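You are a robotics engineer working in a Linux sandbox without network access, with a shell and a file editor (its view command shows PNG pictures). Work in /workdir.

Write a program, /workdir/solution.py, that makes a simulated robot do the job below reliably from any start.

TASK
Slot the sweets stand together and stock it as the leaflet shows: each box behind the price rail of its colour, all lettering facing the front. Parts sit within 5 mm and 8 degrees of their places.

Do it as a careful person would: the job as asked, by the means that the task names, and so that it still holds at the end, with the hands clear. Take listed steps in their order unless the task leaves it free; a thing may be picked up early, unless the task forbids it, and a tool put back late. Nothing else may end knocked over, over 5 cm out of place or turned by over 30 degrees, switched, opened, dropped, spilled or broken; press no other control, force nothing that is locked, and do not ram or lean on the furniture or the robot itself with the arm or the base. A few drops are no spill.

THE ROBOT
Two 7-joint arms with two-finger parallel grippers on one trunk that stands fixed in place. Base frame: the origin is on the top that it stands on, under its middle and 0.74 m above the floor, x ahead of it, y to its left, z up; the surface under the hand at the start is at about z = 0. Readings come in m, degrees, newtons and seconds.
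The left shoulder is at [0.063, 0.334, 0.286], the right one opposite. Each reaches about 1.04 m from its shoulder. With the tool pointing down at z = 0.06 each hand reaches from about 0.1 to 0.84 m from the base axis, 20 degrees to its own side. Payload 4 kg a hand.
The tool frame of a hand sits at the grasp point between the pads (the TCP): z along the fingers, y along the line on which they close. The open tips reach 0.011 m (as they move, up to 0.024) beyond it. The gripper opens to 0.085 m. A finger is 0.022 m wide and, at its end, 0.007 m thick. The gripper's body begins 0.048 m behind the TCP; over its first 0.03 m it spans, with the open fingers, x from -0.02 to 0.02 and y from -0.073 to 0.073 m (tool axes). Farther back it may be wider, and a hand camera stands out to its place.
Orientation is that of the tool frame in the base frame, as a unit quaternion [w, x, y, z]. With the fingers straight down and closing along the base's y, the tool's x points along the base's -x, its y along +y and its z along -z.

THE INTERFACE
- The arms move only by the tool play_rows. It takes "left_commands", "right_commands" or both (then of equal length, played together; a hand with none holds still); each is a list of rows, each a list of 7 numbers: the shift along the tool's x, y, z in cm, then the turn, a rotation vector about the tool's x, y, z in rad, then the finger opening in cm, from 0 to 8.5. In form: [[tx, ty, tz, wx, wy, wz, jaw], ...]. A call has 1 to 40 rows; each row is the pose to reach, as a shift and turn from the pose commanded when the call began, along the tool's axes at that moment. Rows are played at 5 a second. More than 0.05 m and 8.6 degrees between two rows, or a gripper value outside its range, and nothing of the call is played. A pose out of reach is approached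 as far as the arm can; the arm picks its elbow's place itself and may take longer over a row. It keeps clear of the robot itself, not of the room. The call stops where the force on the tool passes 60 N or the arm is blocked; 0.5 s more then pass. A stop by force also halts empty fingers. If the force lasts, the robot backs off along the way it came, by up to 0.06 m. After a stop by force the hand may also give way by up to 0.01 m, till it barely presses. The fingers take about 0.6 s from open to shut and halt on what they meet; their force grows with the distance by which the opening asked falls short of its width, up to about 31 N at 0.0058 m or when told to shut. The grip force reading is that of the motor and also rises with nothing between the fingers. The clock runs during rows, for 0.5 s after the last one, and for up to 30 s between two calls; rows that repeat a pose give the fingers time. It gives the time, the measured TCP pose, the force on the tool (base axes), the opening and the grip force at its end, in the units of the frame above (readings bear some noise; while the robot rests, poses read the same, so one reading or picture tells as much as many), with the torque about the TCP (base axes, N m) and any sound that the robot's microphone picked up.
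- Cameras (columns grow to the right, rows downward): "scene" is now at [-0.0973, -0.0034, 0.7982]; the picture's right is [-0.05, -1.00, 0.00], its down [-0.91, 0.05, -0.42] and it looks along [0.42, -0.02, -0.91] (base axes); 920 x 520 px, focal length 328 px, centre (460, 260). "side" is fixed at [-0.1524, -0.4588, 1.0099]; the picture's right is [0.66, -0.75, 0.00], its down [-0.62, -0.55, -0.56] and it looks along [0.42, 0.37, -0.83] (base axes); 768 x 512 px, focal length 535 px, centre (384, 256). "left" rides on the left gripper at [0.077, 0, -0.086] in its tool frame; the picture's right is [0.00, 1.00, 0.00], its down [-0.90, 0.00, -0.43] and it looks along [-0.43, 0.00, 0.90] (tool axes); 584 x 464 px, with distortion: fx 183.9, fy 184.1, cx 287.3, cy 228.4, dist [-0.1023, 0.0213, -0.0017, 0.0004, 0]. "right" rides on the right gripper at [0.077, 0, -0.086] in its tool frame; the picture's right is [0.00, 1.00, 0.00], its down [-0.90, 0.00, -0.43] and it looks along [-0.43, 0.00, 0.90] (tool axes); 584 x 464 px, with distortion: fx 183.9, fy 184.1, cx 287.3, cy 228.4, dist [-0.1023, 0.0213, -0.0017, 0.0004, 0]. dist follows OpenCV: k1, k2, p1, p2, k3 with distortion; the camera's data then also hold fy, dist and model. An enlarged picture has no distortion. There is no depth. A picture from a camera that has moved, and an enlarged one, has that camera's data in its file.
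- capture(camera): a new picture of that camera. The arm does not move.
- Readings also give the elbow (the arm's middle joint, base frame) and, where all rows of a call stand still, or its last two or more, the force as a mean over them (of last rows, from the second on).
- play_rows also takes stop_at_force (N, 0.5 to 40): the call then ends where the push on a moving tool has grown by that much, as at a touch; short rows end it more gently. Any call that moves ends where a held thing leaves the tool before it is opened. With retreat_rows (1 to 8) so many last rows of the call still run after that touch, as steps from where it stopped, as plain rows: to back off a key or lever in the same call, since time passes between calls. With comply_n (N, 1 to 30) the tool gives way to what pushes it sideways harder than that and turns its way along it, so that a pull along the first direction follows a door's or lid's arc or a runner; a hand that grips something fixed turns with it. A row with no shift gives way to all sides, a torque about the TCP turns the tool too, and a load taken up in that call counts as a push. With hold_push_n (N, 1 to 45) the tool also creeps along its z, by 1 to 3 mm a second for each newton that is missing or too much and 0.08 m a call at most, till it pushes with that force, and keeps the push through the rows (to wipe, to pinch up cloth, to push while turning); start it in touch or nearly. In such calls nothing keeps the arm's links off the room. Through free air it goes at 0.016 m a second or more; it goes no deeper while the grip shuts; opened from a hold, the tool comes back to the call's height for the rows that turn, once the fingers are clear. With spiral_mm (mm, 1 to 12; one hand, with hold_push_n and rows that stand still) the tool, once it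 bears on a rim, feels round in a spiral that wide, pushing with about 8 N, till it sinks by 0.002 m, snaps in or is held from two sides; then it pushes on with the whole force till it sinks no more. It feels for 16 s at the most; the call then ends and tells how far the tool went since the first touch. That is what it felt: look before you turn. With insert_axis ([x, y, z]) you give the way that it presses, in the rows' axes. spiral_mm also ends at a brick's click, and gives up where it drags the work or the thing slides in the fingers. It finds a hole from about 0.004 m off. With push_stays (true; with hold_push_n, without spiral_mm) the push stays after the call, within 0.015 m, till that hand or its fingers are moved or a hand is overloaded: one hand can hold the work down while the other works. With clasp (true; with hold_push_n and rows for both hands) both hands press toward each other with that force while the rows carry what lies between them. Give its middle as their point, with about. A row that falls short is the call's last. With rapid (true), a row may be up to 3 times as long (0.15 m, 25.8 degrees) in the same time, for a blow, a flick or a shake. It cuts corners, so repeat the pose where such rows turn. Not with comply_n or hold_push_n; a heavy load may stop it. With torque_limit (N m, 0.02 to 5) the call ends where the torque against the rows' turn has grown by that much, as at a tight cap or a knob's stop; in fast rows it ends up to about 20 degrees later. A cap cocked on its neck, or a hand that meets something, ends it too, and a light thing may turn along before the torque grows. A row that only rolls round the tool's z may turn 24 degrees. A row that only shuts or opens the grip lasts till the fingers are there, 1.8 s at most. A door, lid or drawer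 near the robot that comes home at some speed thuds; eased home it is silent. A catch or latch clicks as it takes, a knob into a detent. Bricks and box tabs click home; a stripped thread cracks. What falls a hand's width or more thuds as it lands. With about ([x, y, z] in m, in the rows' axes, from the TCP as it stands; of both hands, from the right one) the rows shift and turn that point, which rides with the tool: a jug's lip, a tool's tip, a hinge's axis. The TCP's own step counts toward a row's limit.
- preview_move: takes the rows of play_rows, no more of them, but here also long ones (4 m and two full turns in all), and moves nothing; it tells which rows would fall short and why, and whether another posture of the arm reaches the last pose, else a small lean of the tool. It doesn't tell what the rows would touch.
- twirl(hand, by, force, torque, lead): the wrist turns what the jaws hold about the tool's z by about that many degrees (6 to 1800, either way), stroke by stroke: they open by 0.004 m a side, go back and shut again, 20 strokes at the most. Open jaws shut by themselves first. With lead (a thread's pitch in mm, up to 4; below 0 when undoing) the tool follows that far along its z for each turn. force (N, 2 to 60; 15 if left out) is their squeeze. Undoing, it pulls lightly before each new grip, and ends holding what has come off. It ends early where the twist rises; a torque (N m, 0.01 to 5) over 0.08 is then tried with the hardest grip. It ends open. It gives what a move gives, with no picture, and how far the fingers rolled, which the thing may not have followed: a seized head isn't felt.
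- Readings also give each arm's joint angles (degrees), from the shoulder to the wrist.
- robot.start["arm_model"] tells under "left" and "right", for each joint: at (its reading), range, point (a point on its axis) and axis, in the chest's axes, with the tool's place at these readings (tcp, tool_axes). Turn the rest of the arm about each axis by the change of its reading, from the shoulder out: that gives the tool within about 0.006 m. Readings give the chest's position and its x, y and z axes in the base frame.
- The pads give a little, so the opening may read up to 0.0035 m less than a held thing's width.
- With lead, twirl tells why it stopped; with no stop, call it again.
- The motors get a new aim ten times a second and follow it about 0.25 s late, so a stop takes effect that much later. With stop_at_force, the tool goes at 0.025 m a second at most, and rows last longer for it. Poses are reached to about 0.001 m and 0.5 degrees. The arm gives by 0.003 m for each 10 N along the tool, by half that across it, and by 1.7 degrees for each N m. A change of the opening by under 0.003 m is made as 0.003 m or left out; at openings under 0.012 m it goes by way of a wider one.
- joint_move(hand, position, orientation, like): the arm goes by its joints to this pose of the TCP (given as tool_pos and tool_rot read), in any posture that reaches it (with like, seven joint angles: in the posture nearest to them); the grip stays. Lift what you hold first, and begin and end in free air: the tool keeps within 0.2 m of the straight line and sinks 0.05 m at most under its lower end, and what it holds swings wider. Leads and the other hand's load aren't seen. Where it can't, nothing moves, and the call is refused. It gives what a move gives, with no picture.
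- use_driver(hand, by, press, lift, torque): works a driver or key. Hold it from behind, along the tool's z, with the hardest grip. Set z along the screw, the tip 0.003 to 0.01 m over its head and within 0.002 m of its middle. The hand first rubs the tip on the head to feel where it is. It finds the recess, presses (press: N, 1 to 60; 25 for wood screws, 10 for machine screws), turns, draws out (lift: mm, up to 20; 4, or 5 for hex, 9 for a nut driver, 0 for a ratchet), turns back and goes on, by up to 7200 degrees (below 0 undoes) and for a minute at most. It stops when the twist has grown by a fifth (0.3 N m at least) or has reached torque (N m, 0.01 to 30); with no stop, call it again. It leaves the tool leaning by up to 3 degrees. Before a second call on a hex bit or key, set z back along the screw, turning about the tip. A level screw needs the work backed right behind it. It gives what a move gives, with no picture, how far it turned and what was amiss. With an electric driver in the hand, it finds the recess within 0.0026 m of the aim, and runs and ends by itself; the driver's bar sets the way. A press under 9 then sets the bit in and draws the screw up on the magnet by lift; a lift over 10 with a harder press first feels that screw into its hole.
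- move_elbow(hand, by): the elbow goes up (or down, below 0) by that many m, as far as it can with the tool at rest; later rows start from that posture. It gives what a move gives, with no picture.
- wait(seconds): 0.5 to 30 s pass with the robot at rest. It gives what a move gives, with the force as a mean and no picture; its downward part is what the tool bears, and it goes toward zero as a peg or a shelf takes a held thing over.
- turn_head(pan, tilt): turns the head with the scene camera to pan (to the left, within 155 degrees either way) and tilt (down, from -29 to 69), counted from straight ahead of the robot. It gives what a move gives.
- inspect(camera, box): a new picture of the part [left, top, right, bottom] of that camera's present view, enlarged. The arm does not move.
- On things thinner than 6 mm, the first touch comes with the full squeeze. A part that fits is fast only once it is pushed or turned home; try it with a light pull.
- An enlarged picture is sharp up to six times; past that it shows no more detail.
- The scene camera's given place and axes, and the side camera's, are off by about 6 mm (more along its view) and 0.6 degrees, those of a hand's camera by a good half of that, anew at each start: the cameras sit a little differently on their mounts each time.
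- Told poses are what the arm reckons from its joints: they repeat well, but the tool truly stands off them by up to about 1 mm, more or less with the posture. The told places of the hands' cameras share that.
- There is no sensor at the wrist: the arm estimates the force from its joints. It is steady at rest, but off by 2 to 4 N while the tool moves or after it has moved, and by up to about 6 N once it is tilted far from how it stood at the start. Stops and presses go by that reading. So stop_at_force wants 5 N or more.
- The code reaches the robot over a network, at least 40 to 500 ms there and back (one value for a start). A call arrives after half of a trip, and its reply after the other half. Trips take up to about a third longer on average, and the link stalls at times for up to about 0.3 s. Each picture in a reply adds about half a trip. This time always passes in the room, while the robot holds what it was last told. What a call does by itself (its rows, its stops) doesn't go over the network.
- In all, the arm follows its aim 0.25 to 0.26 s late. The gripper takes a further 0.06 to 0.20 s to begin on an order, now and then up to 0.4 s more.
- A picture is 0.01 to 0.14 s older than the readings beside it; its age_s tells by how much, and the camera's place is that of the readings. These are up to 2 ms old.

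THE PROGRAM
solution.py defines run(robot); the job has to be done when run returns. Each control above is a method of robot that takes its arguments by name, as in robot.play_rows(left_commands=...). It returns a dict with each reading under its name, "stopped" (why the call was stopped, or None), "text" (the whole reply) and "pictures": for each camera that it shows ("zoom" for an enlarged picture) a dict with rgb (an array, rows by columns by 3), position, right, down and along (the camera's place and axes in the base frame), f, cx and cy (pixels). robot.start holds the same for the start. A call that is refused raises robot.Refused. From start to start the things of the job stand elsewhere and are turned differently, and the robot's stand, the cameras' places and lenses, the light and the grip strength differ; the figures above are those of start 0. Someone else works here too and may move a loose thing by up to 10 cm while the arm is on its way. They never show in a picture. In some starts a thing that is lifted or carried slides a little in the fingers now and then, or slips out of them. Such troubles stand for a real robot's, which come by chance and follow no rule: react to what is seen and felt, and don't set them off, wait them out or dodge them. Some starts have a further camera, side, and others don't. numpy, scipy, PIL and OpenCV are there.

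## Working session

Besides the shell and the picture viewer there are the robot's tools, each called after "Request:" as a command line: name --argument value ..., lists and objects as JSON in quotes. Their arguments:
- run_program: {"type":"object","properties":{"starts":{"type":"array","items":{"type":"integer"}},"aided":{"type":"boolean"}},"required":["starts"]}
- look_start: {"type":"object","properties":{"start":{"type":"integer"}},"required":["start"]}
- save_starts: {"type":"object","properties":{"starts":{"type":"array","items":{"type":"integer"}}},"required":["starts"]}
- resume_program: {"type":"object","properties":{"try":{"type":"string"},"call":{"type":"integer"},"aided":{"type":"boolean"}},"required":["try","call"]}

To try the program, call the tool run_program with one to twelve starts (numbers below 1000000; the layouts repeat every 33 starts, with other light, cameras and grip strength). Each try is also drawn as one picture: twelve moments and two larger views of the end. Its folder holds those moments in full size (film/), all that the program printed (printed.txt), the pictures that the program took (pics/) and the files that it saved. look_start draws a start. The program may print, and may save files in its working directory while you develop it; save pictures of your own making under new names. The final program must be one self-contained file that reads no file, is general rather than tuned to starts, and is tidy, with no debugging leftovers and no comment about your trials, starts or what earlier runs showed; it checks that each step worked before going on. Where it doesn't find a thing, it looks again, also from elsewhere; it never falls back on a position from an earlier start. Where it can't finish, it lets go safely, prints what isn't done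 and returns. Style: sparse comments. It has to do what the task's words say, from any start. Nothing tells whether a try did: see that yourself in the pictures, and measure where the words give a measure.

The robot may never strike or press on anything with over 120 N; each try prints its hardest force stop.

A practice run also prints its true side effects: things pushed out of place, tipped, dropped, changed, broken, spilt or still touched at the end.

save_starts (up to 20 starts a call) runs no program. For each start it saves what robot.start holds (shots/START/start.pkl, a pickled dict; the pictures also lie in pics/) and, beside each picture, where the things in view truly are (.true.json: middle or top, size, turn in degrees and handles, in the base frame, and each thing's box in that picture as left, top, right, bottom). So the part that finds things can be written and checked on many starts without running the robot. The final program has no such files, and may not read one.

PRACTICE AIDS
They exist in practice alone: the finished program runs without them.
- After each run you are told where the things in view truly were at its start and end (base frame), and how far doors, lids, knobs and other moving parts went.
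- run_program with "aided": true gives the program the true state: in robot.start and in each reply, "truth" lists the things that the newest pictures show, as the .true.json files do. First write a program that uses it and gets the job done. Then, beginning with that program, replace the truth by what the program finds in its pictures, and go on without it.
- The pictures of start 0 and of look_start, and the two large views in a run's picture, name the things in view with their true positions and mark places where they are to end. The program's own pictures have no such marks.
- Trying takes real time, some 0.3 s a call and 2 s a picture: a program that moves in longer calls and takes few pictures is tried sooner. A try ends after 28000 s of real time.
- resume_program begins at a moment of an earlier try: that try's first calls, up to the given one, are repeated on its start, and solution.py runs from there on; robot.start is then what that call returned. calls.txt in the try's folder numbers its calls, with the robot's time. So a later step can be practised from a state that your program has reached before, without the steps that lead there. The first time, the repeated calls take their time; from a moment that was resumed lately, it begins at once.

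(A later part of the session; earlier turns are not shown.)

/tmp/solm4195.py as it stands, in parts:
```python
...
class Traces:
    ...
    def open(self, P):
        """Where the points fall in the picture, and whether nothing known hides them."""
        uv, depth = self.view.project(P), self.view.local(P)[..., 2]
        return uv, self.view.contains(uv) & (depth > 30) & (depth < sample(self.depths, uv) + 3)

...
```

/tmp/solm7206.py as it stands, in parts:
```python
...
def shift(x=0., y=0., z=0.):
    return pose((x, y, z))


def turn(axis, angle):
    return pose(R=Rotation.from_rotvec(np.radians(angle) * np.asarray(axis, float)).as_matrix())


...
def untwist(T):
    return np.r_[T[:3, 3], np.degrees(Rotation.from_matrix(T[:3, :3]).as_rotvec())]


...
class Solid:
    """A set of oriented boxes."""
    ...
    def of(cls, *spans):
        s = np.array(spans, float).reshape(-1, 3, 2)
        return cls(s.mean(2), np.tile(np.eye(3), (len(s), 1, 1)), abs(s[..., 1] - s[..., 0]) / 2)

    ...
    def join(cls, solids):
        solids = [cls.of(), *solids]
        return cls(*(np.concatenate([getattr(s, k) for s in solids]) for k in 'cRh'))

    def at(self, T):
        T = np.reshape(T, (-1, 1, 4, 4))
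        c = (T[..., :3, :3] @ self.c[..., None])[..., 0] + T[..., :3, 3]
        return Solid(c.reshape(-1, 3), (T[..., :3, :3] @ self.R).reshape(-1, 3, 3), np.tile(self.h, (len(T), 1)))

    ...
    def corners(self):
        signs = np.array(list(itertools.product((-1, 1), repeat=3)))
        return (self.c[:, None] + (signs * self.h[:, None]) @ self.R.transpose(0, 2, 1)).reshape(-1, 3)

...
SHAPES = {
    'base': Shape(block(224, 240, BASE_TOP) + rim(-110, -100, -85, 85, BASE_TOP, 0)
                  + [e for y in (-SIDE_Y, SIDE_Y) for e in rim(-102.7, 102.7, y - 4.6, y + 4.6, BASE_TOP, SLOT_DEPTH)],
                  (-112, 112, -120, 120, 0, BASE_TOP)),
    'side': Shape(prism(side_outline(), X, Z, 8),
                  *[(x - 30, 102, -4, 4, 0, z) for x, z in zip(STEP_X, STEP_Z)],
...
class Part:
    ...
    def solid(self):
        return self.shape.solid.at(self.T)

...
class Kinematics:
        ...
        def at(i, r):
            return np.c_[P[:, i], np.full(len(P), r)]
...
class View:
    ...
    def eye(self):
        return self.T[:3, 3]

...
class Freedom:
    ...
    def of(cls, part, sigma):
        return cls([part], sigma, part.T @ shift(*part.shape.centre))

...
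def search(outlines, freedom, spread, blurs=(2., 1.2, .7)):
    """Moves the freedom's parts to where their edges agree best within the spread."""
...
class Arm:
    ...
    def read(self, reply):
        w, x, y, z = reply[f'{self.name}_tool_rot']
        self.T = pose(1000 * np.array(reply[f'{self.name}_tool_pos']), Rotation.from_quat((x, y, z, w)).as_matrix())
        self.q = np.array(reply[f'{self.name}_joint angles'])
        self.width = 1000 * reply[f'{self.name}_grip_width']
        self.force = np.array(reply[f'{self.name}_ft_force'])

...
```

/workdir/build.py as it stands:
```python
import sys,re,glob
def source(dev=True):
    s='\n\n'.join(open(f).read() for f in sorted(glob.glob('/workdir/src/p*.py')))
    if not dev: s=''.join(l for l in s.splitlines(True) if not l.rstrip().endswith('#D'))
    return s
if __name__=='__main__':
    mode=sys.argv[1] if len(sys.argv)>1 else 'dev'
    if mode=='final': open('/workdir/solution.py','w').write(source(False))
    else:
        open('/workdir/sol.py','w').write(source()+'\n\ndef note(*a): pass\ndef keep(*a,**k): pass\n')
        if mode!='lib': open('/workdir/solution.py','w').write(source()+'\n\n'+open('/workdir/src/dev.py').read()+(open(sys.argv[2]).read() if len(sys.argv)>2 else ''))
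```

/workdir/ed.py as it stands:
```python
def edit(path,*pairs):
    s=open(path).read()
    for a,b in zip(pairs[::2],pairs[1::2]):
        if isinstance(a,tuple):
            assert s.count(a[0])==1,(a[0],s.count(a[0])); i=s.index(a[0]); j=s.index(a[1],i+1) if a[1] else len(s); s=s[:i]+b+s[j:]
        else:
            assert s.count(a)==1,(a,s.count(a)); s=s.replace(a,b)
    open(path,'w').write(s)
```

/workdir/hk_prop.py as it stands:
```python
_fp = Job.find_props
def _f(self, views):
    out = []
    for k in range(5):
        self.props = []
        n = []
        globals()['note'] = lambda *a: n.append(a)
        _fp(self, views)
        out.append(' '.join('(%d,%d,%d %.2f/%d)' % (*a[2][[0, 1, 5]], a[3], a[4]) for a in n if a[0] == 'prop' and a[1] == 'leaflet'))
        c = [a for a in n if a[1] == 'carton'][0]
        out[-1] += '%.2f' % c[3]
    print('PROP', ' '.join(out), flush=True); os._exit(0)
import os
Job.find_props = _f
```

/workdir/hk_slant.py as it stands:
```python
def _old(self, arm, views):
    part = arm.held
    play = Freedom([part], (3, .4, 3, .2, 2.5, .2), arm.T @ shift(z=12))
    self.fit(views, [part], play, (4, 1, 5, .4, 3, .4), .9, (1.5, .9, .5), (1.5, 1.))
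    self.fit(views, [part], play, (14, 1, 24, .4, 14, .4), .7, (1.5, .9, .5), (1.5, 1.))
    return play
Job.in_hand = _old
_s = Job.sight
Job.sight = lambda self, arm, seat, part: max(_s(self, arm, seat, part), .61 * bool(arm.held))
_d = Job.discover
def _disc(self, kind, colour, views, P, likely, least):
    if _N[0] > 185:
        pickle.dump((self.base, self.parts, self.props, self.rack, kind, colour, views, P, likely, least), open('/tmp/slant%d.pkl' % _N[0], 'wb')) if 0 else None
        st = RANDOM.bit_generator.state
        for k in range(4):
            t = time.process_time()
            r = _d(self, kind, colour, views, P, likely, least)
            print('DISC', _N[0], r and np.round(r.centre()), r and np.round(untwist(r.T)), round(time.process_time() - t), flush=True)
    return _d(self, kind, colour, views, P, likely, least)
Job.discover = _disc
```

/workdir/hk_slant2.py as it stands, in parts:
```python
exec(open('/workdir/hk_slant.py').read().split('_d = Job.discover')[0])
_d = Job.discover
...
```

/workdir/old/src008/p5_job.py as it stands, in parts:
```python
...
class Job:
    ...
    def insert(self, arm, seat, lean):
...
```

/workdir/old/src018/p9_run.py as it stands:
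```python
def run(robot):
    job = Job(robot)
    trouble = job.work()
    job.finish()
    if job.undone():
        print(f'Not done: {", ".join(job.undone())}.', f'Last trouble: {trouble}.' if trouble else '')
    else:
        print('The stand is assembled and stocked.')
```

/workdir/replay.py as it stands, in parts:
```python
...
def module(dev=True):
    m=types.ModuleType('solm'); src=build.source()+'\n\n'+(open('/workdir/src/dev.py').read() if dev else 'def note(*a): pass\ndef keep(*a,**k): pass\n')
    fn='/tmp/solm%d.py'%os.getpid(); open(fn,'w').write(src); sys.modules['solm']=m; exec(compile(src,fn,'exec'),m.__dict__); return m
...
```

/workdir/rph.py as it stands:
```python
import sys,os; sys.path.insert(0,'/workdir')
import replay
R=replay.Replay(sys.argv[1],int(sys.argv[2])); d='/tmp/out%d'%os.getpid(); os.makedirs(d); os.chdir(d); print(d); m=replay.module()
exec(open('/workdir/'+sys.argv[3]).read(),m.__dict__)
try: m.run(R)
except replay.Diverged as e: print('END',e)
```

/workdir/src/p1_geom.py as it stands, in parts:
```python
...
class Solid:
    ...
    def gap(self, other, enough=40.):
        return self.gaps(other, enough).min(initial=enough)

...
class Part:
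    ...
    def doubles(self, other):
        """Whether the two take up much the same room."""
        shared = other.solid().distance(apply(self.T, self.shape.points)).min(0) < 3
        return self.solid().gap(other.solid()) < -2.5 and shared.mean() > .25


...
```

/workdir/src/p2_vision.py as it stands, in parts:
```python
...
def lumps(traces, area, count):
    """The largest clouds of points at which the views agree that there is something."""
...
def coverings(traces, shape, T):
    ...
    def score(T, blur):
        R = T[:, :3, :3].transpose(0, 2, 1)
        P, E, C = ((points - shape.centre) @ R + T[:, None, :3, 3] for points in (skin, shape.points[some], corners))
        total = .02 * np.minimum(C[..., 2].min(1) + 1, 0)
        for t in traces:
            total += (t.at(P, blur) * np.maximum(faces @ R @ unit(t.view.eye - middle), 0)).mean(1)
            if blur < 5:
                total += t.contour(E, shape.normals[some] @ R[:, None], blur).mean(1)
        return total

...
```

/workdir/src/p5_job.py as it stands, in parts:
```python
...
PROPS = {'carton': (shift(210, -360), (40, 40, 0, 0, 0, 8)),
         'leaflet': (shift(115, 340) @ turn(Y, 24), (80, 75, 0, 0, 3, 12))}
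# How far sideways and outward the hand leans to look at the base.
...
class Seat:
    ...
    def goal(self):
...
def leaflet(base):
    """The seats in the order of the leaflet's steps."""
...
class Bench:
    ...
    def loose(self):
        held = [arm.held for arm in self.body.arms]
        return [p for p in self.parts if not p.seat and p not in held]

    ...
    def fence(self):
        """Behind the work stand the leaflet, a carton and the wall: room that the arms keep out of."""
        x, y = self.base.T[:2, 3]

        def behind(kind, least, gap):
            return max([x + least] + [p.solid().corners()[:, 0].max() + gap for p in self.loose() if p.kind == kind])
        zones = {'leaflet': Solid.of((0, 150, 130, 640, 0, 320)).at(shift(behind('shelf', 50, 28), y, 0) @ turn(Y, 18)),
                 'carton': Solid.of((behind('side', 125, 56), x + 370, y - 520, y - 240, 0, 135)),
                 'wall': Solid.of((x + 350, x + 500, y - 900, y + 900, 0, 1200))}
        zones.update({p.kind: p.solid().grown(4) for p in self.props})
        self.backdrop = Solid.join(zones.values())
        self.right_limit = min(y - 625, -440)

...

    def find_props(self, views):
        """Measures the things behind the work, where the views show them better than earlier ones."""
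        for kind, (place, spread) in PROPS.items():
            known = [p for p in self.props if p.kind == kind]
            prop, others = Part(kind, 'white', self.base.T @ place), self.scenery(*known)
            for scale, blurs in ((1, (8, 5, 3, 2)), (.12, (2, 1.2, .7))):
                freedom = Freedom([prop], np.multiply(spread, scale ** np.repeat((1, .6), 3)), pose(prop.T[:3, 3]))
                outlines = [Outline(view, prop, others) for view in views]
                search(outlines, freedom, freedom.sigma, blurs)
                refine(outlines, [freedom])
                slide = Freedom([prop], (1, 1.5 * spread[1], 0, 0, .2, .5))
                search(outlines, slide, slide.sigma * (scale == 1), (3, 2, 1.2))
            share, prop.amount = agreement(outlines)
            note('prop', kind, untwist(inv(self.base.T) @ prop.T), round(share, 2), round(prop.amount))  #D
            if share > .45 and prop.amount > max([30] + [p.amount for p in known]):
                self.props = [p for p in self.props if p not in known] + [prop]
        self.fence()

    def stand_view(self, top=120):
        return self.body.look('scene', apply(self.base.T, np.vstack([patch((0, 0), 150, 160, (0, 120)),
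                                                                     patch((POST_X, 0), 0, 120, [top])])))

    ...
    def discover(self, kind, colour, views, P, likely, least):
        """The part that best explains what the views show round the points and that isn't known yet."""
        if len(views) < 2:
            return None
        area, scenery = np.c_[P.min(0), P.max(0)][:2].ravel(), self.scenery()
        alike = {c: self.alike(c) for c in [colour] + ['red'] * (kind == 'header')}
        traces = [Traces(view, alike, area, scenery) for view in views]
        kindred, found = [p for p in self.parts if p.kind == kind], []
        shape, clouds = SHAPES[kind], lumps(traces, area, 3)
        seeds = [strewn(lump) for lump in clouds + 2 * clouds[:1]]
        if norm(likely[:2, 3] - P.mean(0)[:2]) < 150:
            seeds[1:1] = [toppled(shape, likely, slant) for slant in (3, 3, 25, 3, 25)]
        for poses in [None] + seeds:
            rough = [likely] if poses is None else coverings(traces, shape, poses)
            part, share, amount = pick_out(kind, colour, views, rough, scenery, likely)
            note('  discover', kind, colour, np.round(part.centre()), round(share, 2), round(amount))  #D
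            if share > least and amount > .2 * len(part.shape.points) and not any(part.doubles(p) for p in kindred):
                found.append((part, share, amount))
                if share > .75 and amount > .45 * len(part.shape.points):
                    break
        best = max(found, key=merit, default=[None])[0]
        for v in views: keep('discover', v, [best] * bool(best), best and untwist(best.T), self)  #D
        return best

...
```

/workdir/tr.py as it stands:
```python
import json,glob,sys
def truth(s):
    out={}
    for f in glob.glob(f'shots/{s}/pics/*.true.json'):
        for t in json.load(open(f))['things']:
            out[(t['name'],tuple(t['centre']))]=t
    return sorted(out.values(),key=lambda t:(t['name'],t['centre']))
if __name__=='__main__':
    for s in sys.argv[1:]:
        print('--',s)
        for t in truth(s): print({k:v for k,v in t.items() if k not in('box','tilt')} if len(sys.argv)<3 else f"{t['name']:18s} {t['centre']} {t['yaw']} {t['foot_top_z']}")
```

View /workdir/m.png

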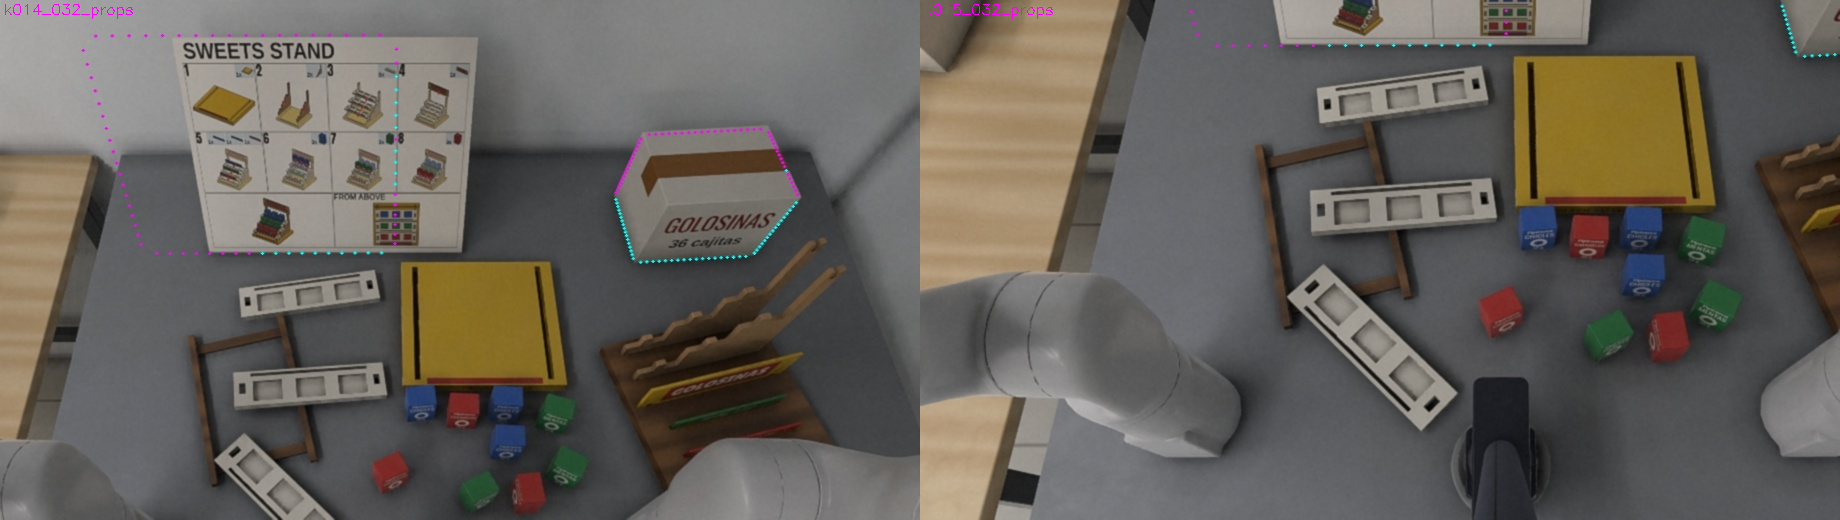

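```bash
cd /workdir; cat > /tmp/e.py <<'E'
from ed import edit
edit('src/p5_job.py',"shift(115, 340) @ turn(Y, 24), (80, 75, 0, 0, 3, 12)","shift(115, 305) @ turn(Y, 24), (80, 115, 0, 0, 3, 12)",
'''        zones = {'leaflet': Solid.of((0, 150, 130, 640, 0, 320)).at(shift(behind('shelf', 50, 28), y, 0) @ turn(Y, 18)),
''','''        leaning = [Solid.of((0, 150, near, 640, 0, 320)).at(shift(behind('shelf', least, 28), y, 0) @ turn(Y, 18))
                   for near, least in ((130, 50), (0, 150))]
        zones = {'leaflet': Solid.join(leaning),
''')
E
PYTHONPATH=/workdir python3 /tmp/e.py
sed -i 's/range(5)/range(4)/' hk_prop.py
cat >> hk_prop.py <<'E'
_fence = Job.fence
def _oldfence(self):
    _fence(self)
    if not self.props:
        x, y = self.base.T[:2, 3]
        def behind(kind, least, gap):
            return max([x + least] + [p.solid().corners()[:, 0].max() + gap for p in self.loose() if p.kind == kind])
        self.backdrop = Solid.join([Solid.of((0, 150, 130, 640, 0, 320)).at(shift(behind('shelf', 50, 28), y, 0) @ turn(Y, 18)), Solid.of((behind('side', 125, 56), x + 370, y - 520, y - 240, 0, 135)), Solid.of((x + 350, x + 500, y - 900, y + 900, 0, 1200))])
Job.fence = _oldfence
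E
ls -d runs/020_* runs/019_* runs/017_start13[2-5] | xargs -P2 -I{} sh -c 'echo {} $(python3 rph.py {} 60 hk_prop.py 2>&1 | grep -a "PROP\|Error\|Diverged:")'
```

```text
runs/017_start133 PROP (78,392,-5 0.77/108)0.65 (79,392,-5 0.76/107)0.65 (75,392,-5 0.57/79)0.65 (79,392,-5 0.76/106)0.65
runs/017_start132 PROP (163,340,-2 0.75/101)0.64 (163,340,-2 0.75/101)0.65 (163,340,-2 0.75/101)0.63 (163,340,-2 0.76/101)0.64
runs/017_start134 PROP (137,345,2 0.69/89)0.67 (136,345,3 0.68/87)0.67 (136,345,3 0.68/87)0.67 (137,345,3 0.68/87)0.67
runs/017_start135 PROP (120,361,-2 0.72/99)0.60 (120,361,-2 0.73/100)0.60 (120,361,-2 0.72/100)0.60 (120,361,-2 0.71/98)0.60
runs/019_start136 PROP (121,355,0 0.60/80)0.34 (121,355,0 0.60/80)0.34 (121,355,0 0.60/80)0.35 (121,355,0 0.60/79)0.34
runs/019_start137 PROP (149,322,-3 0.77/96)0.68 (149,322,-3 0.76/95)0.69 (150,322,-3 0.77/97)0.69 (149,322,-3 0.76/95)0.68
runs/019_start138 PROP (136,336,0 0.74/88)0.62 (136,336,0 0.74/88)0.62 (136,336,0 0.74/90)0.62 (136,336,0 0.74/90)0.62
runs/019_start139 PROP (124,347,-2 0.67/88)0.71 (123,346,-2 0.66/86)0.70 (123,346,-2 0.66/86)0.70 (123,346,-2 0.65/85)0.70
runs/020_start140 PROP (102,336,9 0.81/109)0.63 (102,336,9 0.77/104)0.63 (102,336,9 0.80/108)0.63 (102,336,9 0.81/110)0.63
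runs/020_start141 PROP (95,386,-7 0.68/93)0.56 (95,386,-7 0.69/94)0.56 (95,386,-7 0.69/94)0.56 (95,386,-7 0.71/96)0.56
runs/020_start142 PROP (105,403,-8 0.66/91)0.79 (105,403,-8 0.66/91)0.78 (104,403,-8 0.66/90)0.77 (104,403,-8 0.66/90)0.78
runs/020_start143 PROP (132,382,-3 0.72/91)0.77 (132,382,-3 0.73/92)0.77 (132,382,-3 0.72/91)0.76 (132,382,-3 0.72/92)0.77
runs/020_start144 PROP (151,229,0 0.69/88)0.67 (151,229,0 0.67/84)0.67 (151,229,0 0.68/85)0.67 (151,229,0 0.68/85)0.67
runs/020_start145 PROP (170,322,0 0.85/101)0.55 (169,322,0 0.86/102)0.49 (170,322,0 0.86/102)0.57 (170,322,0 0.85/101)0.55
runs/020_start146 PROP (131,382,0 0.73/91)0.64 (131,382,0 0.73/91)0.64 (131,382,0 0.73/91)0.64 (131,382,0 0.73/91)0.64
runs/020_start147 PROP (53,398,0 0.63/91)0.68 (53,397,0 0.65/94)0.68 (53,397,0 0.64/93)0.68 (53,398,0 0.65/94)0.68
runs/020_start148 PROP (152,344,-1 0.56/59)0.72 (154,343,-1 0.58/61)0.72 (154,348,-1 0.70/74)0.72 (153,347,-1 0.72/76)0.72
runs/020_start149 PROP (131,352,0 0.68/86)0.67 (131,352,0 0.68/86)0.67 (131,352,0 0.69/87)0.66 (131,352,0 0.68/86)0.67
runs/020_start150 PROP (157,246,1 0.68/86)0.62 (157,245,1 0.70/89)0.62 (157,245,1 0.67/85)0.62 (157,245,1 0.68/86)0.62
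runs/020_start151 PROP (149,278,-1 0.75/91)0.67 (149,278,-1 0.75/92)0.67 (150,278,-1 0.75/91)0.67 (150,278,-1 0.75/91)0.67
```

```bash
cd /workdir; cat > hk_slant3.py <<'E'
exec(open('/workdir/hk_slant.py').read())
exec(open('/workdir/hk_prop.py').read().split('Job.find_props = _f')[1])
import re, textwrap
_src = open('/workdir/old/src020/p5_job.py').read()
_newfp = Job.find_props
exec(textwrap.dedent(_src[_src.index('    def find_props'):_src.index('    def stand_view')]).replace('PROPS', 'OLDPROPS'))
OLDPROPS = dict(PROPS, leaflet=(shift(115, 355) @ turn(Y, 25), (85, 60, 0, 0, 3, 12)))
def _fpx(self, views):
    if _N[0] < 185: return find_props(self, views)
    self.props = [p for p in self.props if p.kind != 'leaflet']
    _newfp(self, views)
    print('DISC props', [(p.kind, np.round(untwist(inv(self.base.T) @ p.T))) for p in self.props])
Job.find_props = _fpx
E
timeout 570 python3 rph.py runs/020_start150 192 hk_slant3.py > /tmp/a1.txt 2>&1; grep "DISC\|Diverged:\|^/tmp\|Error" /tmp/a1.txt; d=$(grep -m1 "^/tmp/out" /tmp/a1.txt); grep -A400 "lost white shelf \[ 46" $d/log.txt | grep "free" | head -40
```

```text
/tmp/out7396
DISC props [('carton', array([ 207., -359.,    0.,   -0.,    0.,    4.])), ('leaflet', array([158., 244.,   1.,  -0.,  26.,   2.]))]
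DISC 191 None None 29
DISC 191 None None 30
DISC 191 None None 29
DISC 191 None None 30
DISC 191 None None 31
DISC 191 None None 30
DISC 191 None None 30
DISC 191 None None 30
replay.Diverged: end of record
[191 379s 36s]     free [ 466. -143.  128.    2. -175.    8.] 0.30/61 gap -7.7 level []
[191 379s 39s]     free [ 408.  -47.  179. -124.  -46.   43.] 0.45/119 gap 0.4 level []
[191 379s 42s]     free [ 396. -141.   58.   -5.   43.   -7.] 0.61/68 gap -20.5 level []
[191 379s 45s]     free [ 410. -141.   69.    0.  114.   -1.] 0.76/81 gap -17.7 level []
[191 379s 48s]     free [ 427. -140.   59.   -0.  -77.   -0.] 0.57/69 gap -16.7 level []
[191 379s 50s]     free [ 423. -140.   59.   -0.  -69.   -0.] 0.58/51 gap -16.6 level []
[191 379s 53s]     free [ 401. -142.   59.   -4.   33.   -5.] 0.70/74 gap -20.6 level []
[191 379s 55s]     free [ 756. -315.   73.    1.   99.   -2.] 0.62/50 gap 40.0 level []
[191 379s 58s]     free [438.  -9. 197. -75. -97. -12.] 0.31/51 gap 36.0 level []
[191 379s 61s]     free [440. -70. 126.  47.  96.  50.] 0.31/45 gap -5.9 level []
[191 379s 64s]     free [ 431.  -52.  152. -103.  -77.   26.] 0.29/45 gap -19.7 level []
[191 379s 65s]     free [ 466. -143.  128.    2. -175.    8.] 0.30/61 gap -8.1 level []
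[191 379s 67s]     free [ 455.  -65.  112. -124.  -47.   43.] 0.42/111 gap -12.6 level []
[191 379s 70s]     free [ 405. -140.   76.    0.    0.   -0.] 0.94/475 gap -12.0 level []
[191 379s 73s]     free [ 422. -140.   60.    0.  -67.   -0.] 0.64/66 gap -16.8 level []
[191 379s 76s]     free [ 393. -142.   58.   -0.   51.   -0.] 0.79/63 gap -18.3 level []
[191 379s 79s]     free [ 422. -140.   60.   -0.  -68.   -0.] 0.65/62 gap -16.7 level []
[191 379s 82s]     free [ 401. -140.   70.   -9. -134.    6.] 0.61/55 gap -20.1 level []
[191 379s 84s]     free [ 746. -293.   87.    6.  133.  -11.] 0.60/62 gap 25.1 level []
[191 379s 87s]     free [ 439.   -8.  198.  -72. -100.  -13.] 0.28/47 gap 37.7 level []
[191 379s 90s]     free [ 446.  -68.  144. -122.  -52.   39.] 0.42/116 gap -1.2 level []
[191 379s 93s]     free [ 428.  -78.  132.   50. -127.  -54.] 0.45/112 gap -10.1 level []
[191 379s 94s]     free [ 466. -143.  128.    2. -175.    8.] 0.30/61 gap -7.8 level []
[191 379s 97s]     free [ 435. -125.  111.  -29. -150.  -20.] 0.33/54 gap -18.5 level []
[191 379s 99s]     free [ 393. -139.   56.   -1.   50.   -1.] 0.78/69 gap -16.9 level []
[191 379s 102s]     free [ 422. -140.   60.    0.  -67.   -0.] 0.67/70 gap -16.9 level []
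[191 379s 105s]     free [ 437. -126.  100. -104.   35. -113.] 0.48/138 gap -6.8 level []
[191 379s 108s]     free [ 422. -140.   60.    0.  -67.   -0.] 0.64/66 gap -16.8 level []
[191 379s 111s]     free [ 396. -141.   61.   -0.   42.   -0.] 0.79/65 gap -18.1 level []
[191 379s 113s]     free [ 769. -306.   68.    5.  131.  -10.] 0.52/46 gap 40.0 level []
[191 379s 116s]     free [ 442.  -18.  184.  -65. -107.  -16.] 0.22/44 gap 31.0 level []
[191 379s 119s]     free [ 429.  -62.  146. -116.  -60.   36.] 0.47/131 gap -0.2 level []
[191 379s 122s]     free [388. -52. 200.  55.  33.  63.] 0.30/75 gap -5.5 level []
[191 379s 123s]     free [ 466. -143.  128.    2. -175.    8.] 0.30/61 gap -7.7 level []
[191 379s 125s]     free [ 431.  -68.  134.   31. -130.  -47.] 0.42/95 gap -16.9 level []
[191 379s 128s]     free [ 396. -141.   59.   -2.   43.   -3.] 0.67/61 gap -19.1 level []
[191 379s 131s]     free [ 422. -141.   59.   -1.  -65.   -0.] 0.71/66 gap -17.1 level []
```

```bash
cd /workdir; sed -n '/^class Solid/,/^def spheres_hide/p' src/p1_geom.py | head -130; sed -n 14,20p src/p2_vision.py; grep -n "coverings\|Traces(" *.py src/*.py | grep -v "^sol\|^old"
```

```text
class Solid:
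    """A set of oriented boxes."""

    def __init__(self, c, R, h):
        self.c, self.R, self.h = c, R, h

    @classmethod
    def of(cls, *spans):
        s = np.array(spans, float).reshape(-1, 3, 2)
        return cls(s.mean(2), np.tile(np.eye(3), (len(s), 1, 1)), abs(s[..., 1] - s[..., 0]) / 2)

    @classmethod
    def join(cls, solids):
        solids = [cls.of(), *solids]
        return cls(*(np.concatenate([getattr(s, k) for s in solids]) for k in 'cRh'))

    def at(self, T):
        T = np.reshape(T, (-1, 1, 4, 4))
        c = (T[..., :3, :3] @ self.c[..., None])[..., 0] + T[..., :3, 3]
        return Solid(c.reshape(-1, 3), (T[..., :3, :3] @ self.R).reshape(-1, 3, 3), np.tile(self.h, (len(T), 1)))

    def grown(self, by):
        return Solid(self.c, self.R, np.maximum(self.h + by, .1))

    def corners(self):
        signs = np.array(list(itertools.product((-1, 1), repeat=3)))
        return (self.c[:, None] + (signs * self.h[:, None]) @ self.R.transpose(0, 2, 1)).reshape(-1, 3)

    def local(self, P):
        return (P[None] - self.c[:, None]) @ self.R

    def distance(self, P):
        """Signed distance of each point from each box."""
        q = abs(self.local(P)) - self.h[:, None]
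        return norm(np.maximum(q, 0), axis=2) + np.minimum(q.max(2), 0)

    def gap_to_spheres(self, S):
        return (self.distance(S[:, :3]) - S[:, 3]).min(initial=np.inf)

    def gaps(self, other, enough=40.):
        """The gap to each of the other's boxes."""
        out = np.full(len(other.c), float(enough))
        j, i = np.nonzero(other.distance(self.c) - norm(self.h, axis=1) < enough)
        if len(i):
            A, B = self.R[i], other.R[j]
            a, b = A.transpose(0, 2, 1), B.transpose(0, 2, 1)
            axes = np.concatenate([a, b, unit(np.cross(a[:, :, None], b[:, None]).reshape(-1, 9, 3))], 1)
            sep = (abs(axes @ (other.c[j] - self.c[i])[..., None]) - abs(axes @ A) @ self.h[i][..., None]
                   - abs(axes @ B) @ other.h[j][..., None])[..., 0]
            sep[norm(axes, axis=2) < .5] = -np.inf
            np.minimum.at(out, j, sep.max(1))
        return out

    def gap(self, other, enough=40.):
        return self.gaps(other, enough).min(initial=enough)

    def entry(self, eye, P):
        """The share of the way from the eye to each point at which the first box is met."""
        if len(P) > 2000:
            return np.concatenate([self.entry(eye, P[i:i + 2000]) for i in range(0, len(P), 2000)])
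        o = self.local(eye[None])
        d = self.local(P) - o
        d = np.where(abs(d) < 1e-9, 1e-9, d)
        mid, half = -o / d, self.h[:, None] / abs(d)
        near, far = (mid - half).max(2), (mid + half).min(2)
        return np.where((near < far) & (near > 0), near, 1).min(0, initial=1)

    def hides(self, eye, P):
        return self.entry(eye, P) < 1

    def skin(self, count):
        """Points spread evenly over the surface of these upright boxes, and the normals there."""
        areas = np.tile(self.h.prod(1, keepdims=True) / self.h, 2).ravel()
        box, face = np.divmod(RANDOM.choice(len(areas), 6 * count, p=areas / areas.sum()), 6)
        normals = np.vstack([np.eye(3), -np.eye(3)])[face]
        P = self.c[box] + self.h[box] * np.where(normals, normals, RANDOM.uniform(-1, 1, normals.shape))
        outer = np.flatnonzero((self.distance(P + .1 * normals) > 0).all(0) & ((self.distance(P) < .01).argmax(0) == box))
        return P[outer[:count]], normals[outer[:count]]


def spheres_hide(S, eye, P):
def sample(image, uv):
    shape = uv.shape[:-1]
    uv = uv.reshape(-1, shape[-1], 2).astype(np.float32)
    out = cv2.remap(image, uv, None, cv2.INTER_LINEAR, borderMode=cv2.BORDER_REPLICATE)
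    return out.reshape(shape + image.shape[2:])


cshow.py:6:    tr=[m.Traces(v,alike,area,sc) for v in vs]
hk_slant2.py:7:        traces = [Traces(view, alike, area, scenery) for view in views]
src/p2_vision.py:468:def coverings(traces, shape, T):
src/p5_job.py:499:        traces = [Traces(view, alike, area, scenery) for view in views]
src/p5_job.py:506:            rough = [likely] if poses is None else coverings(traces, shape, poses)
```

```bash
cd /workdir; cat > /tmp/e.py <<'E'
from ed import edit
edit('src/p2_vision.py','''def coverings(traces, shape, T):
    """From many poses of its middle, a few at which the shape covers the traces and has its silhouette on edges."""
''','''def occupancy(solid, area, step=3.):
    """A quick test of whether points over the area lie within the solid."""
    low = np.r_[area[::2], -step]
    cells = np.zeros(np.int32((np.r_[area[1::2], 330] - low) / step), bool)

    def index(P):
        return tuple(np.moveaxis(np.clip(np.int32((P - low) / step), 0, np.subtract(cells.shape, 1)), -1, 0))
    for c, R, h in zip(solid.c, solid.R, np.maximum(solid.h - step / 2, 0)):
        grids = np.meshgrid(*(np.linspace(-half, half, int(3 * half / step) + 2) for half in h))
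        cells[index(np.stack(grids, -1) @ R.T + c)] = True
    cells[[0, -1]] = cells[:, [0, -1]] = False
    return lambda P: cells[index(P)]


def coverings(traces, taken, shape, T):
    """From many poses of its middle, a few at which the shape covers the traces and has its silhouette on edges."""
''','''        total = .02 * np.minimum(C[..., 2].min(1) + 1, 0)
''','''        total = .02 * np.minimum(C[..., 2].min(1) + 1, 0) - 2.5 * taken(P).mean(1)
''')
edit('src/p5_job.py','''        shape, clouds = SHAPES[kind], lumps(traces, area, 3)
''','''        shape, clouds, taken = SHAPES[kind], lumps(traces, area, 3), occupancy(scenery, area)
''','coverings(traces, shape, poses)','coverings(traces, taken, shape, poses)')
E
PYTHONPATH=/workdir python3 /tmp/e.py; cat ctest.py; timeout 570 python3 rph.py runs/020_start150 192 hk_slant3.py > /tmp/a1.txt 2>&1; grep "DISC\|Diverged:\|^/tmp\|Error" /tmp/a1.txt; d=$(grep -m1 "^/tmp/out" /tmp/a1.txt); grep -A400 "lost white shelf \[ 46" $d/log.txt | grep "free" | head -40
```

```text
"""python3 ctest.py repeats patterns..."""
from cases import *
os.chdir('/tmp'); m=replay.module(False); np.set_printoptions(suppress=True,precision=2,linewidth=200)
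found=[]
po=m.pick_out
def spy(*a,**k):
    r=po(*a,**k); found.append(r); return r
m.pick_out=spy
for a in sys.argv[2:]:
    f=sorted(glob.glob('/workdir/cases/*'+a+'*'))[-1]; j,st,vs=load(m,f); out=[]; t=time.time()
    for i in range(int(sys.argv[1])):
        found.clear(); r=j.discover(st['kind'],st['colour'],vs,st['P'],st['likely'],.48)
        good=[x for x in found if x[0] is r]; other=max([x[1] for x in found if r is None or m.norm(x[0].centre()-r.centre())>25],default=0)
        out.append(('%s %s %.2f'%(str(np.round(r.centre()).astype(int)).replace('  ',' '),str(np.round(r.T[2,:3],1)).replace('  ',' '),good[0][1]) if r else 'none')+' (%.2f)'%other)
    print(a,st['kind'],'%.0fs'%((time.time()-t)/int(sys.argv[1])),' | '.join(out),flush=True)
/tmp/out7552
DISC props [('carton', array([ 207., -359.,    0.,   -0.,    0.,    4.])), ('leaflet', array([158., 244.,   1.,  -0.,  25.,   2.]))]
DISC 191 [ 415. -142.   61.] [ 414. -142.   55.   -0.    3.   -0.] 32
DISC 191 None None 32
DISC 191 [ 464. -111.   88.] [ 464. -108.   83.   34.   -0.   -0.] 13
DISC 191 [ 415. -142.   60.] [ 415. -142.   54.   -1.    5.   -1.] 33
DISC 191 [ 415. -142.   60.] [ 414. -142.   54.   -0.    2.   -0.] 34
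DISC 191 None None 33
DISC 191 [ 464. -111.   88.] [ 464. -108.   83.   34.   -0.   -0.] 20
DISC 191 [ 464. -111.   88.] [ 464. -108.   83.   34.   -0.   -0.] 13
replay.Diverged: end of record
[191 379s 38s]     free [ 466. -142.  128.    2. -176.    8.] 0.29/59 gap -7.8 level []
[191 379s 41s]     free [389. -58. 185.  52.  33.  60.] 0.37/133 gap 3.1 level []
[191 379s 44s]     free [ 423. -143.   60.    2. -156.   -3.] 0.56/35 gap -19.9 level []
[191 379s 47s]     free [ 419. -157.   42.    6.   15.    5.] 0.58/68 gap -36.4 level []
[191 379s 50s]     free [ 433.  -65.  135.   45. -128.  -54.] 0.44/103 gap -7.1 level []
[191 379s 53s]     free [ 414. -142.   55.   -0.    3.   -0.] 0.70/76 gap -18.4 level []
[191 379s 56s]     free [446. -84. 126. -89.  22. -86.] 0.34/62 gap 2.5 level []
[191 379s 59s]     free [ 742. -332.   90.   11.  131.  -23.] 0.51/35 gap 3.7 level []
[191 379s 62s]     free [ 418.  -68.  181. -112.  -34.  -10.] 0.28/43 gap 4.2 level []
[191 379s 65s]     free [ 448.  -65.  121. -116.  -60.   36.] 0.51/144 gap -8.4 level []
[191 379s 68s]     free [ 397.  -59.  183.   80. -118.  -65.] 0.49/109 gap -1.8 level []
[191 379s 68s]     free [ 466. -143.  128.    2. -175.    8.] 0.31/64 gap -7.8 level []
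[191 379s 72s]     free [400. -53. 172.  51.  34.  56.] 0.39/120 gap 0.5 level []
[191 379s 74s]     free [ 422. -141.   60.    7. -161.  -11.] 0.84/53 gap -19.1 level []
[191 379s 77s]     free [ 424. -142.   66.    7. -149.   -9.] 0.83/56 gap -20.7 level []
[191 379s 80s]     free [ 433.  -54.  141.   22. -130.  -42.] 0.37/88 gap -17.5 level []
[191 379s 83s]     free [ 417. -140.   51.    8.   23.    6.] 0.63/58 gap -20.1 level []
[191 379s 86s]     free [ 464.  -71.  125. -146.    0.    2.] 0.51/96 gap -0.3 level []
[191 379s 89s]     free [ 736. -298.   95.    0.  121.    0.] 0.55/52 gap 34.1 level []
[191 379s 92s]     free [406. -20. 207.  78. -11.  55.] 0.29/72 gap 1.8 level []
[191 379s 95s]     free [ 444.  -65.  127. -116.  -60.   36.] 0.49/138 gap -5.8 level []
[191 379s 98s]     free [ 428.  -63.  147.   63. -124.  -59.] 0.49/132 gap 1.5 level []
[191 379s 99s]     free [ 466. -143.  127.    2. -174.    8.] 0.31/63 gap -9.5 level []
[191 379s 102s]     free [ 467.  -70.  136. -125.    6.   -2.] 0.35/57 gap -1.4 level []
[191 379s 105s]     free [ 419. -141.   60.    3. -171.   -5.] 0.73/63 gap -18.3 level []
[191 379s 108s]     free [ 416. -143.   65.   -6. -157.    3.] 0.48/27 gap -21.1 level []
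[191 379s 111s]     free [ 464. -108.   83.   34.   -0.   -0.] 0.95/463 gap -2.1 level []
[191 379s 112s]     free [ 466. -142.  128.    2. -175.    8.] 0.29/59 gap -7.9 level []
[191 379s 115s]     free [ 424.  -57.  156. -113.  -61.   27.] 0.30/56 gap -2.5 level []
[191 379s 118s]     free [ 415. -142.   54.   -1.    5.   -1.] 0.71/78 gap -19.1 level []
[191 379s 121s]     free [ 417. -164.   66.   -0. -168.    0.] 0.50/44 gap -27.8 level []
[191 379s 124s]     free [ 478.   58.  185.    6. -132.  -37.] 0.24/33 gap 1.3 level []
[191 379s 127s]     free [ 415. -145.   69.   -0. -177.    0.] 0.76/56 gap -20.8 level []
[191 379s 130s]     free [ 474.  -82.  150. -134.  -26.   48.] 0.35/103 gap 5.5 level []
[191 379s 133s]     free [ 751. -303.   83.    1.  124.   -1.] 0.55/50 gap 40.0 level []
[191 379s 136s]     free [398. -42. 182.  54.  31.  63.] 0.38/135 gap -17.3 level []
[191 379s 139s]     free [ 430.  -62.  146.   64. -124.  -59.] 0.47/131 gap -0.3 level []
```

```bash
cd /workdir; grep -n "_DEPTH\b.*=\|TAB_HEIGHT.*=" src/p1_geom.py | head; cat > /tmp/e.py <<'E'
from ed import edit
edit('src/p5_job.py','''            if share > least and amount > .2 * len(part.shape.points) and not any(part.doubles(p) for p in kindred):
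''','''            if share > least and amount > .2 * len(part.shape.points) and part.solid().gap(stand) > -16 \\
                    and not any(part.doubles(p) for p in kindred):
''','''        kindred, found = [p for p in self.parts if p.kind == kind], []
''','''        kindred, found = [p for p in self.parts if p.kind == kind], []
        stand = Solid.join(p.solid() for p in self.stand())
''')
E
PYTHONPATH=/workdir python3 /tmp/e.py; ls cases | tr '\n' ' '; cat > /tmp/g.py <<'E'
import sys; sys.path.insert(0,'/workdir')
import replay, numpy as np
m=replay.module(False)
base=m.Part('base','yellow',np.eye(4)); seats=m.leaflet(base); parts=[base]
for s in seats:
    p=m.Part(s.kind,s.colour,s.goal()); print(s.name, round(p.solid().gap(m.Solid.join(q.solid() for q in parts)),1),end='; '); s.part=p; parts.append(p)
E
python3 /tmp/g.py
```

```text
178:BASE_TOP, SLOT_DEPTH, SIDE_Y = 22., 12., 98.
179:STEP_X, STEP_Z, TAB_HEIGHT = (-72., -12., 48.), (30., 66., 102.), 15.
181:SHELF_TOP, GROOVE_X, GROOVE_DEPTH = 12., -21.5, 8.
182:POCKET_X, POCKET_PITCH, POCKET_DEPTH = 5., 62., 6.
012_start66_068_1.pkl 012_start66_068_2.pkl 012_start66_074_3.pkl 012_start66_074_4.pkl 012_start66_083_5.pkl 012_start66_089_6.pkl 012_start66_191_7.pkl 012_start66_197_8.pkl 012_start66_263_9.pkl 012_start66_269_10.pkl 012_start66_408_11.pkl 012_start66_414_12.pkl 012_start66_463_13.pkl 012_start66_469_14.pkl 012_start66_475_15.pkl 012_start66_481_16.pkl 012_start66_489_17.pkl 012_start66_489_18.pkl 012_start66_497_19.pkl 012_start66_508_20.pkl 012_start66_630_21.pkl 012_start66_630_22.pkl 012_start66_638_23.pkl 012_start69_069_1.pkl 012_start69_069_2.pkl 012_start69_075_3.pkl 012_start69_145_4.pkl 012_start69_151_5.pkl 012_start69_157_6.pkl 012_start69_164_7.pkl 012_start69_170_8.pkl 012_start69_170_9.pkl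 012_start69_178_10.pkl 012_start69_186_11.pkl 012_start69_195_12.pkl 012_start69_195_13.pkl 012_start69_202_14.pkl 012_start69_202_15.pkl 012_start69_208_16.pkl 012_start69_216_17.pkl 012_start69_223_18.pkl 012_start69_223_19.pkl 012_start69_229_20.pkl 012_start69_235_21.pkl 012_start69_242_22.pkl 012_start69_242_23.pkl 012_start69_248_24.pkl 012_start69_248_25.pkl 012_start69_254_26.pkl 012_start69_254_27.pkl 012_start69_261_28.pkl 012_start69_261_29.pkl 012_start73_046_1.pkl 012_start73_052_2.pkl 012_start73_064_3.pkl 012_start73_070_4.pkl 012_start73_204_5.pkl 012_start73_204_6.pkl 012_start73_210_7.pkl 012_start73_210_8.pkl 012_start73_216_10.pkl 012_start73_216_9.pkl 012_start73_225_11.pkl 012_start73_225_12.pkl 012_start73_231_13.pkl 012_start77_048_1.pkl 012_start77_058_2.pkl 015_start70_052_1.pkl 015_start70_059_2.pkl 015_start70_159_3.pkl 015_start70_165_4.pkl 015_start70_233_5.pkl 015_start70_239_6.pkl 015_start70_256_7.pkl 015_start70_265_8.pkl 015_start70_282_9.pkl 015_start70_288_10.pkl 015_start70_306_11.pkl 015_start70_314_12.pkl 015_start70_372_13.pkl 015_start70_378_14.pkl 015_start70_437_15.pkl 015_start70_443_16.pkl 015_start76_051_1.pkl 015_start76_051_2.pkl 015_start76_058_3.pkl 015_start76_133_4.pkl 015_start76_139_5.pkl 015_start76_225_6.pkl 015_start76_231_7.pkl 015_start76_266_8.pkl 015_start76_272_9.pkl 015_start76_292_10.pkl 015_start76_298_11.pkl 015_start76_398_12.pkl 015_start76_405_13.pkl 015_start76_468_14.pkl 015_start76_474_15.pkl 015_start76_675_16.pkl 015_start76_681_17.pkl 015_start78_077_1.pkl 015_start78_084_2.pkl 015_start78_127_3.pkl 015_start78_133_4.pkl 015_start78_219_5.pkl 015_start78_225_6.pkl 015_start78_330_7.pkl 015_start78_336_8.pkl 015_start78_371_9.pkl 015_start78_377_10.pkl 015_start78_439_11.pkl 015_start78_445_12.pkl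 015_start78_593_13.pkl 015_start78_599_14.pkl 015_start79_051_1.pkl 015_start79_051_2.pkl 015_start82_072_1.pkl 015_start82_072_2.pkl 015_start83_051_1.pkl 015_start83_057_2.pkl 015_start83_167_3.pkl 015_start83_176_4.pkl 015_start83_221_5.pkl 015_start83_227_6.pkl 015_start83_329_7.pkl 015_start83_335_8.pkl left side -12.0; right side -12.0; lowest shelf -12.0; middle shelf -12.0; top shelf -12.0; header 0.0; blue rail -8.0; green rail -8.0; red rail -8.0; left blue box -6.0; middle blue box -6.0; right blue box -6.0; left green box -6.0; middle green box -6.0; right green box -6.0; left red box -6.0; middle red box -6.0; right red box -6.0; 
```

```bash
cd /workdir; sed -i 's/part.solid().gap(stand) > -16/part.solid().gap(stand) > -15/' src/p5_job.py; sed -i "s#glob.glob('/workdir/src/p\*.py')#glob.glob(os.environ.get('SRC','/workdir/src')+'/p*.py')#; s/^import sys,re,glob/import sys,re,glob,os/" build.py; L=$(ls cases | grep "^015" | sed 's/.pkl//'); (SRC=/workdir/old/src020 timeout 570 python3 ctest.py 1 $L > /tmp/c_old.txt 2>&1 & timeout 570 python3 ctest.py 1 $L > /tmp/c_new.txt 2>&1; wait); paste -d'\n' /tmp/c_old.txt /tmp/c_new.txt | python3 -c "
import sys,re
L=sys.stdin.read().split('\n')
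for a,b in zip(L[::2],L[1::2]):
    f=lambda s:[int(x) for x in re.findall(r'-?\d+',re.search(r'\[(.*?)\]',s).group(1))] if '[' in s else None
    p,q=f(a),f(b)
    same=(p is None and q is None) or (p and q and max(abs(x-y) for x,y in zip(p,q))<4)
    if not same: print(a);print(b);print()
print(len(L)//2)"
```

```text
59
```

```bash
cd /workdir; head -5 /tmp/c_new.txt; grep -c none /tmp/c_new.txt /tmp/c_old.txt; cat src/p9_run.py; python3 build.py final; grep -n "note(\|keep(\|#D\|traceback" solution.py; wc solution.py; python3 -m pyflakes solution.py 2>&1 | head; awk 'length>125' solution.py | wc -l; grep -n "#" solution.py | cut -c1-170
```

```text
015_start70_052_1 side 6s [583 68 22] [-0.2 -1.  0. ] 0.80 (0.07)
015_start70_059_2 side 1s [584 69 22] [-0.2 -1.  0. ] 0.81 (0.00)
015_start70_159_3 shelf 5s [337 496 20] [0. 0. 1.] 0.97 (0.29)
015_start70_165_4 shelf 1s [337 496 18] [-0. 0. 1.] 0.97 (0.00)
015_start70_233_5 header 5s [ 421 -181  21] [-1. -0. 0.] 0.81 (0.23)
/tmp/c_new.txt:0
/tmp/c_old.txt:0
def run(robot):
    job = Job(robot)
    trouble = job.work()
    job.finish()
    if trouble or job.undone():
        print(f'Not done: {", ".join(job.undone()) or "the last check"}.', f'Last trouble: {trouble}.' if trouble else '')
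    else:
        print('The stand is assembled and stocked.')
  2569  16047 127028 solution.py
python3.13: No module named pyflakes
0
18:# ---------------------------------------------------------------- geometry
174:# ---------------------------------------------------------------- the parts
175:# Each part's frame is the stand's: x from the front to the back, z up, the origin in the middle of its foot.
176:# An edge is its two ends, the normals of its two faces and the widths of those faces.
299:# ---------------------------------------------------------------- the robot's body
404:# ---------------------------------------------------------------- vision
693:# Levels at which the colour must show, then the footprint along y and x, and the foot's height.
761:# ---------------------------------------------------------------- vision of parts that lie anyhow
772:# Spots (y, z) of the front that bear white ink, and spots that are bare.
964:# ---------------------------------------------------------------- the robot
1100:# ---------------------------------------------------------------- planning
1111:# For each kind: the closing axis, the width there, openings to come with, the one to leave with, fingertip spots.
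1119:# Further holds, from any side, on parts that have fallen: the closing axis, the width there, spots midway in the part.
1417:# ---------------------------------------------------------------- the bench
1424:# Likely errors along and about a part's axes: where it lies, in the fingers, and on its seat.
1429:# The things behind the work: where to look for each, from the base, and how far round.
1432:# How far sideways and outward the hand leans to look at the base.
1434:# Places to look at, from the base.
1436:# How far the sides can lean in their slots, and how far off the fingers come down to push them upright.
1532:    # ------------------------------------------------------------ what is known
1603:    # ------------------------------------------------------------ getting about
1673:    # ------------------------------------------------------------ finding things
1884:    # ------------------------------------------------------------ finding a part that has gone astray
1993:        # A rail or the header is judged once nothing leans on it any more.
2008:# ---------------------------------------------------------------- the job
2010:# For each long part: the axis along which it lies, and how far from the middle its two ends enter.
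2024:    # ------------------------------------------------------------ choosing what to do
2154:    # ------------------------------------------------------------ taking a part
2251:    # ------------------------------------------------------------ passing a part from hand to hand
2323:    # ------------------------------------------------------------ measuring at the stand
2394:    # ------------------------------------------------------------ putting a part in its place
2485:        # A rail goes in leaning where the header leaves the knuckles no room; a fingertip then sets it upright.
2496:    # ------------------------------------------------------------ the whole job
```

```bash
cd /workdir; sed -n 1,60p fake.py
```

```text
"""Offline stand-in for the robot (no dynamics): python3 fake.py start [event ...]
events: drop:N[:lie] slide:N move:N base:N  (N = number of the pick), upto:K (seats), from:K (first K seats already filled), seed:S"""
import sys,os,pickle,shutil,itertools,time
import numpy as np,cv2
sys.path.insert(0,'/workdir')
import replay
from tr import truth
from numpy.linalg import inv,norm
from scipy.spatial.transform import Rotation
COL={'yellow':(200,160,40),'red':(150,35,30),'green':(30,115,55),'blue':(40,70,160),'tan':(165,125,85),'white':(190,188,180),
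     'dark':(30,25,15),'wood':(95,62,35),'black':(35,35,35),'table':(100,102,106),'pocket':(150,148,142),'ink':(215,210,200)}
NAMES={'stepped side':('side','tan'),'white shelf':('shelf','white'),'gum box':('box','blue'),'mint box':('box','green'),'toffee box':('box','red'),
 'blue price rail':('rail','blue'),'green price rail':('rail','green'),'red price rail':('rail','red')}
def looks(m,kind,c):
    if kind=='base':
        return [((-112,112,-120,120,0,10),c),((-102.7,102.7,-103,103,10,10.1),'dark'),((-110,-100,-85,85,22,22.05),'red')]+[((*s,10,22),c) for s in
          [(-112,112,-93.4,93.4),(-112,112,102.6,120),(-112,112,-120,-102.6),(-112,-102.7,-103,103),(102.7,112,-103,103)]]
    if kind=='shelf':
        out=[((-28,28,a,b,0,4),c) for a,b in((-93.25,93.25),(102.75,110),(-110,-102.75))]
        xs=(-28,-24,-19,-11.15,-8.7,8.7,21.15,28)
        for x0,x1 in zip(xs,xs[1:]):
            x=(x0+x1)/2; cuts=[]
            if -24<x<-19: cuts=[(-85.7,85.7,4.1,'dark')]
            if -11.15<x<21.15: cuts=[(y-21.15,y+21.15,6,'pocket') for y in(-62,0,62)]
            if abs(x)<8.7: cuts=[(-102.75,-93.25,0,None)]+cuts+[(93.25,102.75,0,None)]
            y=-110
            for a,b,h,k in cuts:
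                out.append(((x0,x1,y,a,0,12),c)); y=b
                if k: out.append(((x0,x1,a,b,1,h),k))
            out.append(((x0,x1,y,110,0,12),c))
        return out
    S=m.SHAPES[kind].solid; out=[(tuple(np.c_[cc-h,cc+h].ravel()),c) for cc,h in zip(S.c,S.h)]
    if kind=='header': out+=[((-2.55,-2.5,-85,85,19,59),'red')]+[((-2.6,-2.55,y,y+9,28,50),'ink') for y in range(-70,70,20)]
    if kind=='rail': out+=[((-2.05,-2,y,y+4,11,22),'ink') for y in range(-45,45,9)]
    if kind=='box':
        out=[((-14.7,14.7,-19.7,19.7,.3,55.7),c)]
        for s in(-1,1):
            x=sorted((s*14.7,s*14.75))
            out+=[((*x,*r),'ink') for r in((-7,7,11,15),(-7,7,23,27),(-9,-5,13,25),(5,9,13,25),(-15,15,33,36),(-13,13,44,47))]
    return out
FACES=[(0,1,3,2),(4,6,7,5),(0,4,5,1),(2,3,7,6),(0,2,6,4),(1,5,7,3)]
LIGHT=np.array([-.35,.2,.9])
def render(m,items,spheres,T,f,cx,cy,W,H,rng):
    k=2; f*=k; cx=(cx+.5)*k-.5; cy=(cy+.5)*k-.5; img=np.zeros((H*k,W*k,3),np.uint8)+110; zb=np.zeros((H*k,W*k),np.float32); Ti=inv(T)
    for solid,cols in items:
        C=m.apply(Ti,solid.corners()).reshape(-1,8,3)
        for b,c,R,col in zip(C,solid.c,solid.R,cols):
            if b[:,2].max()<8: continue
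            for fi,fc in enumerate(FACES):
                nw=R[:,fi//2]*(1 if fi%2 else -1); n=Ti[:3,:3]@nw; P=b[list(fc)]; d=n@P[0]
                if d>-1e-3: continue
                if P[:,2].min()<8:
                    Q=[]
                    for p,q in zip(P,np.roll(P,-1,0)):
                        if p[2]>=8: Q.append(p)
                        if (p[2]>=8)!=(q[2]>=8): Q.append(p+(q-p)*(8-p[2])/(q[2]-p[2]))
                    if len(Q)<3: continue
                    P=np.array(Q)
                uv=P[:,:2]/P[:,2:]*f+(cx,cy)
                x0,y0=np.maximum(np.ceil(uv.min(0)),0).astype(int); x1,y1=np.minimum(np.floor(uv.max(0))+1,(W*k,H*k)).astype(int)
```

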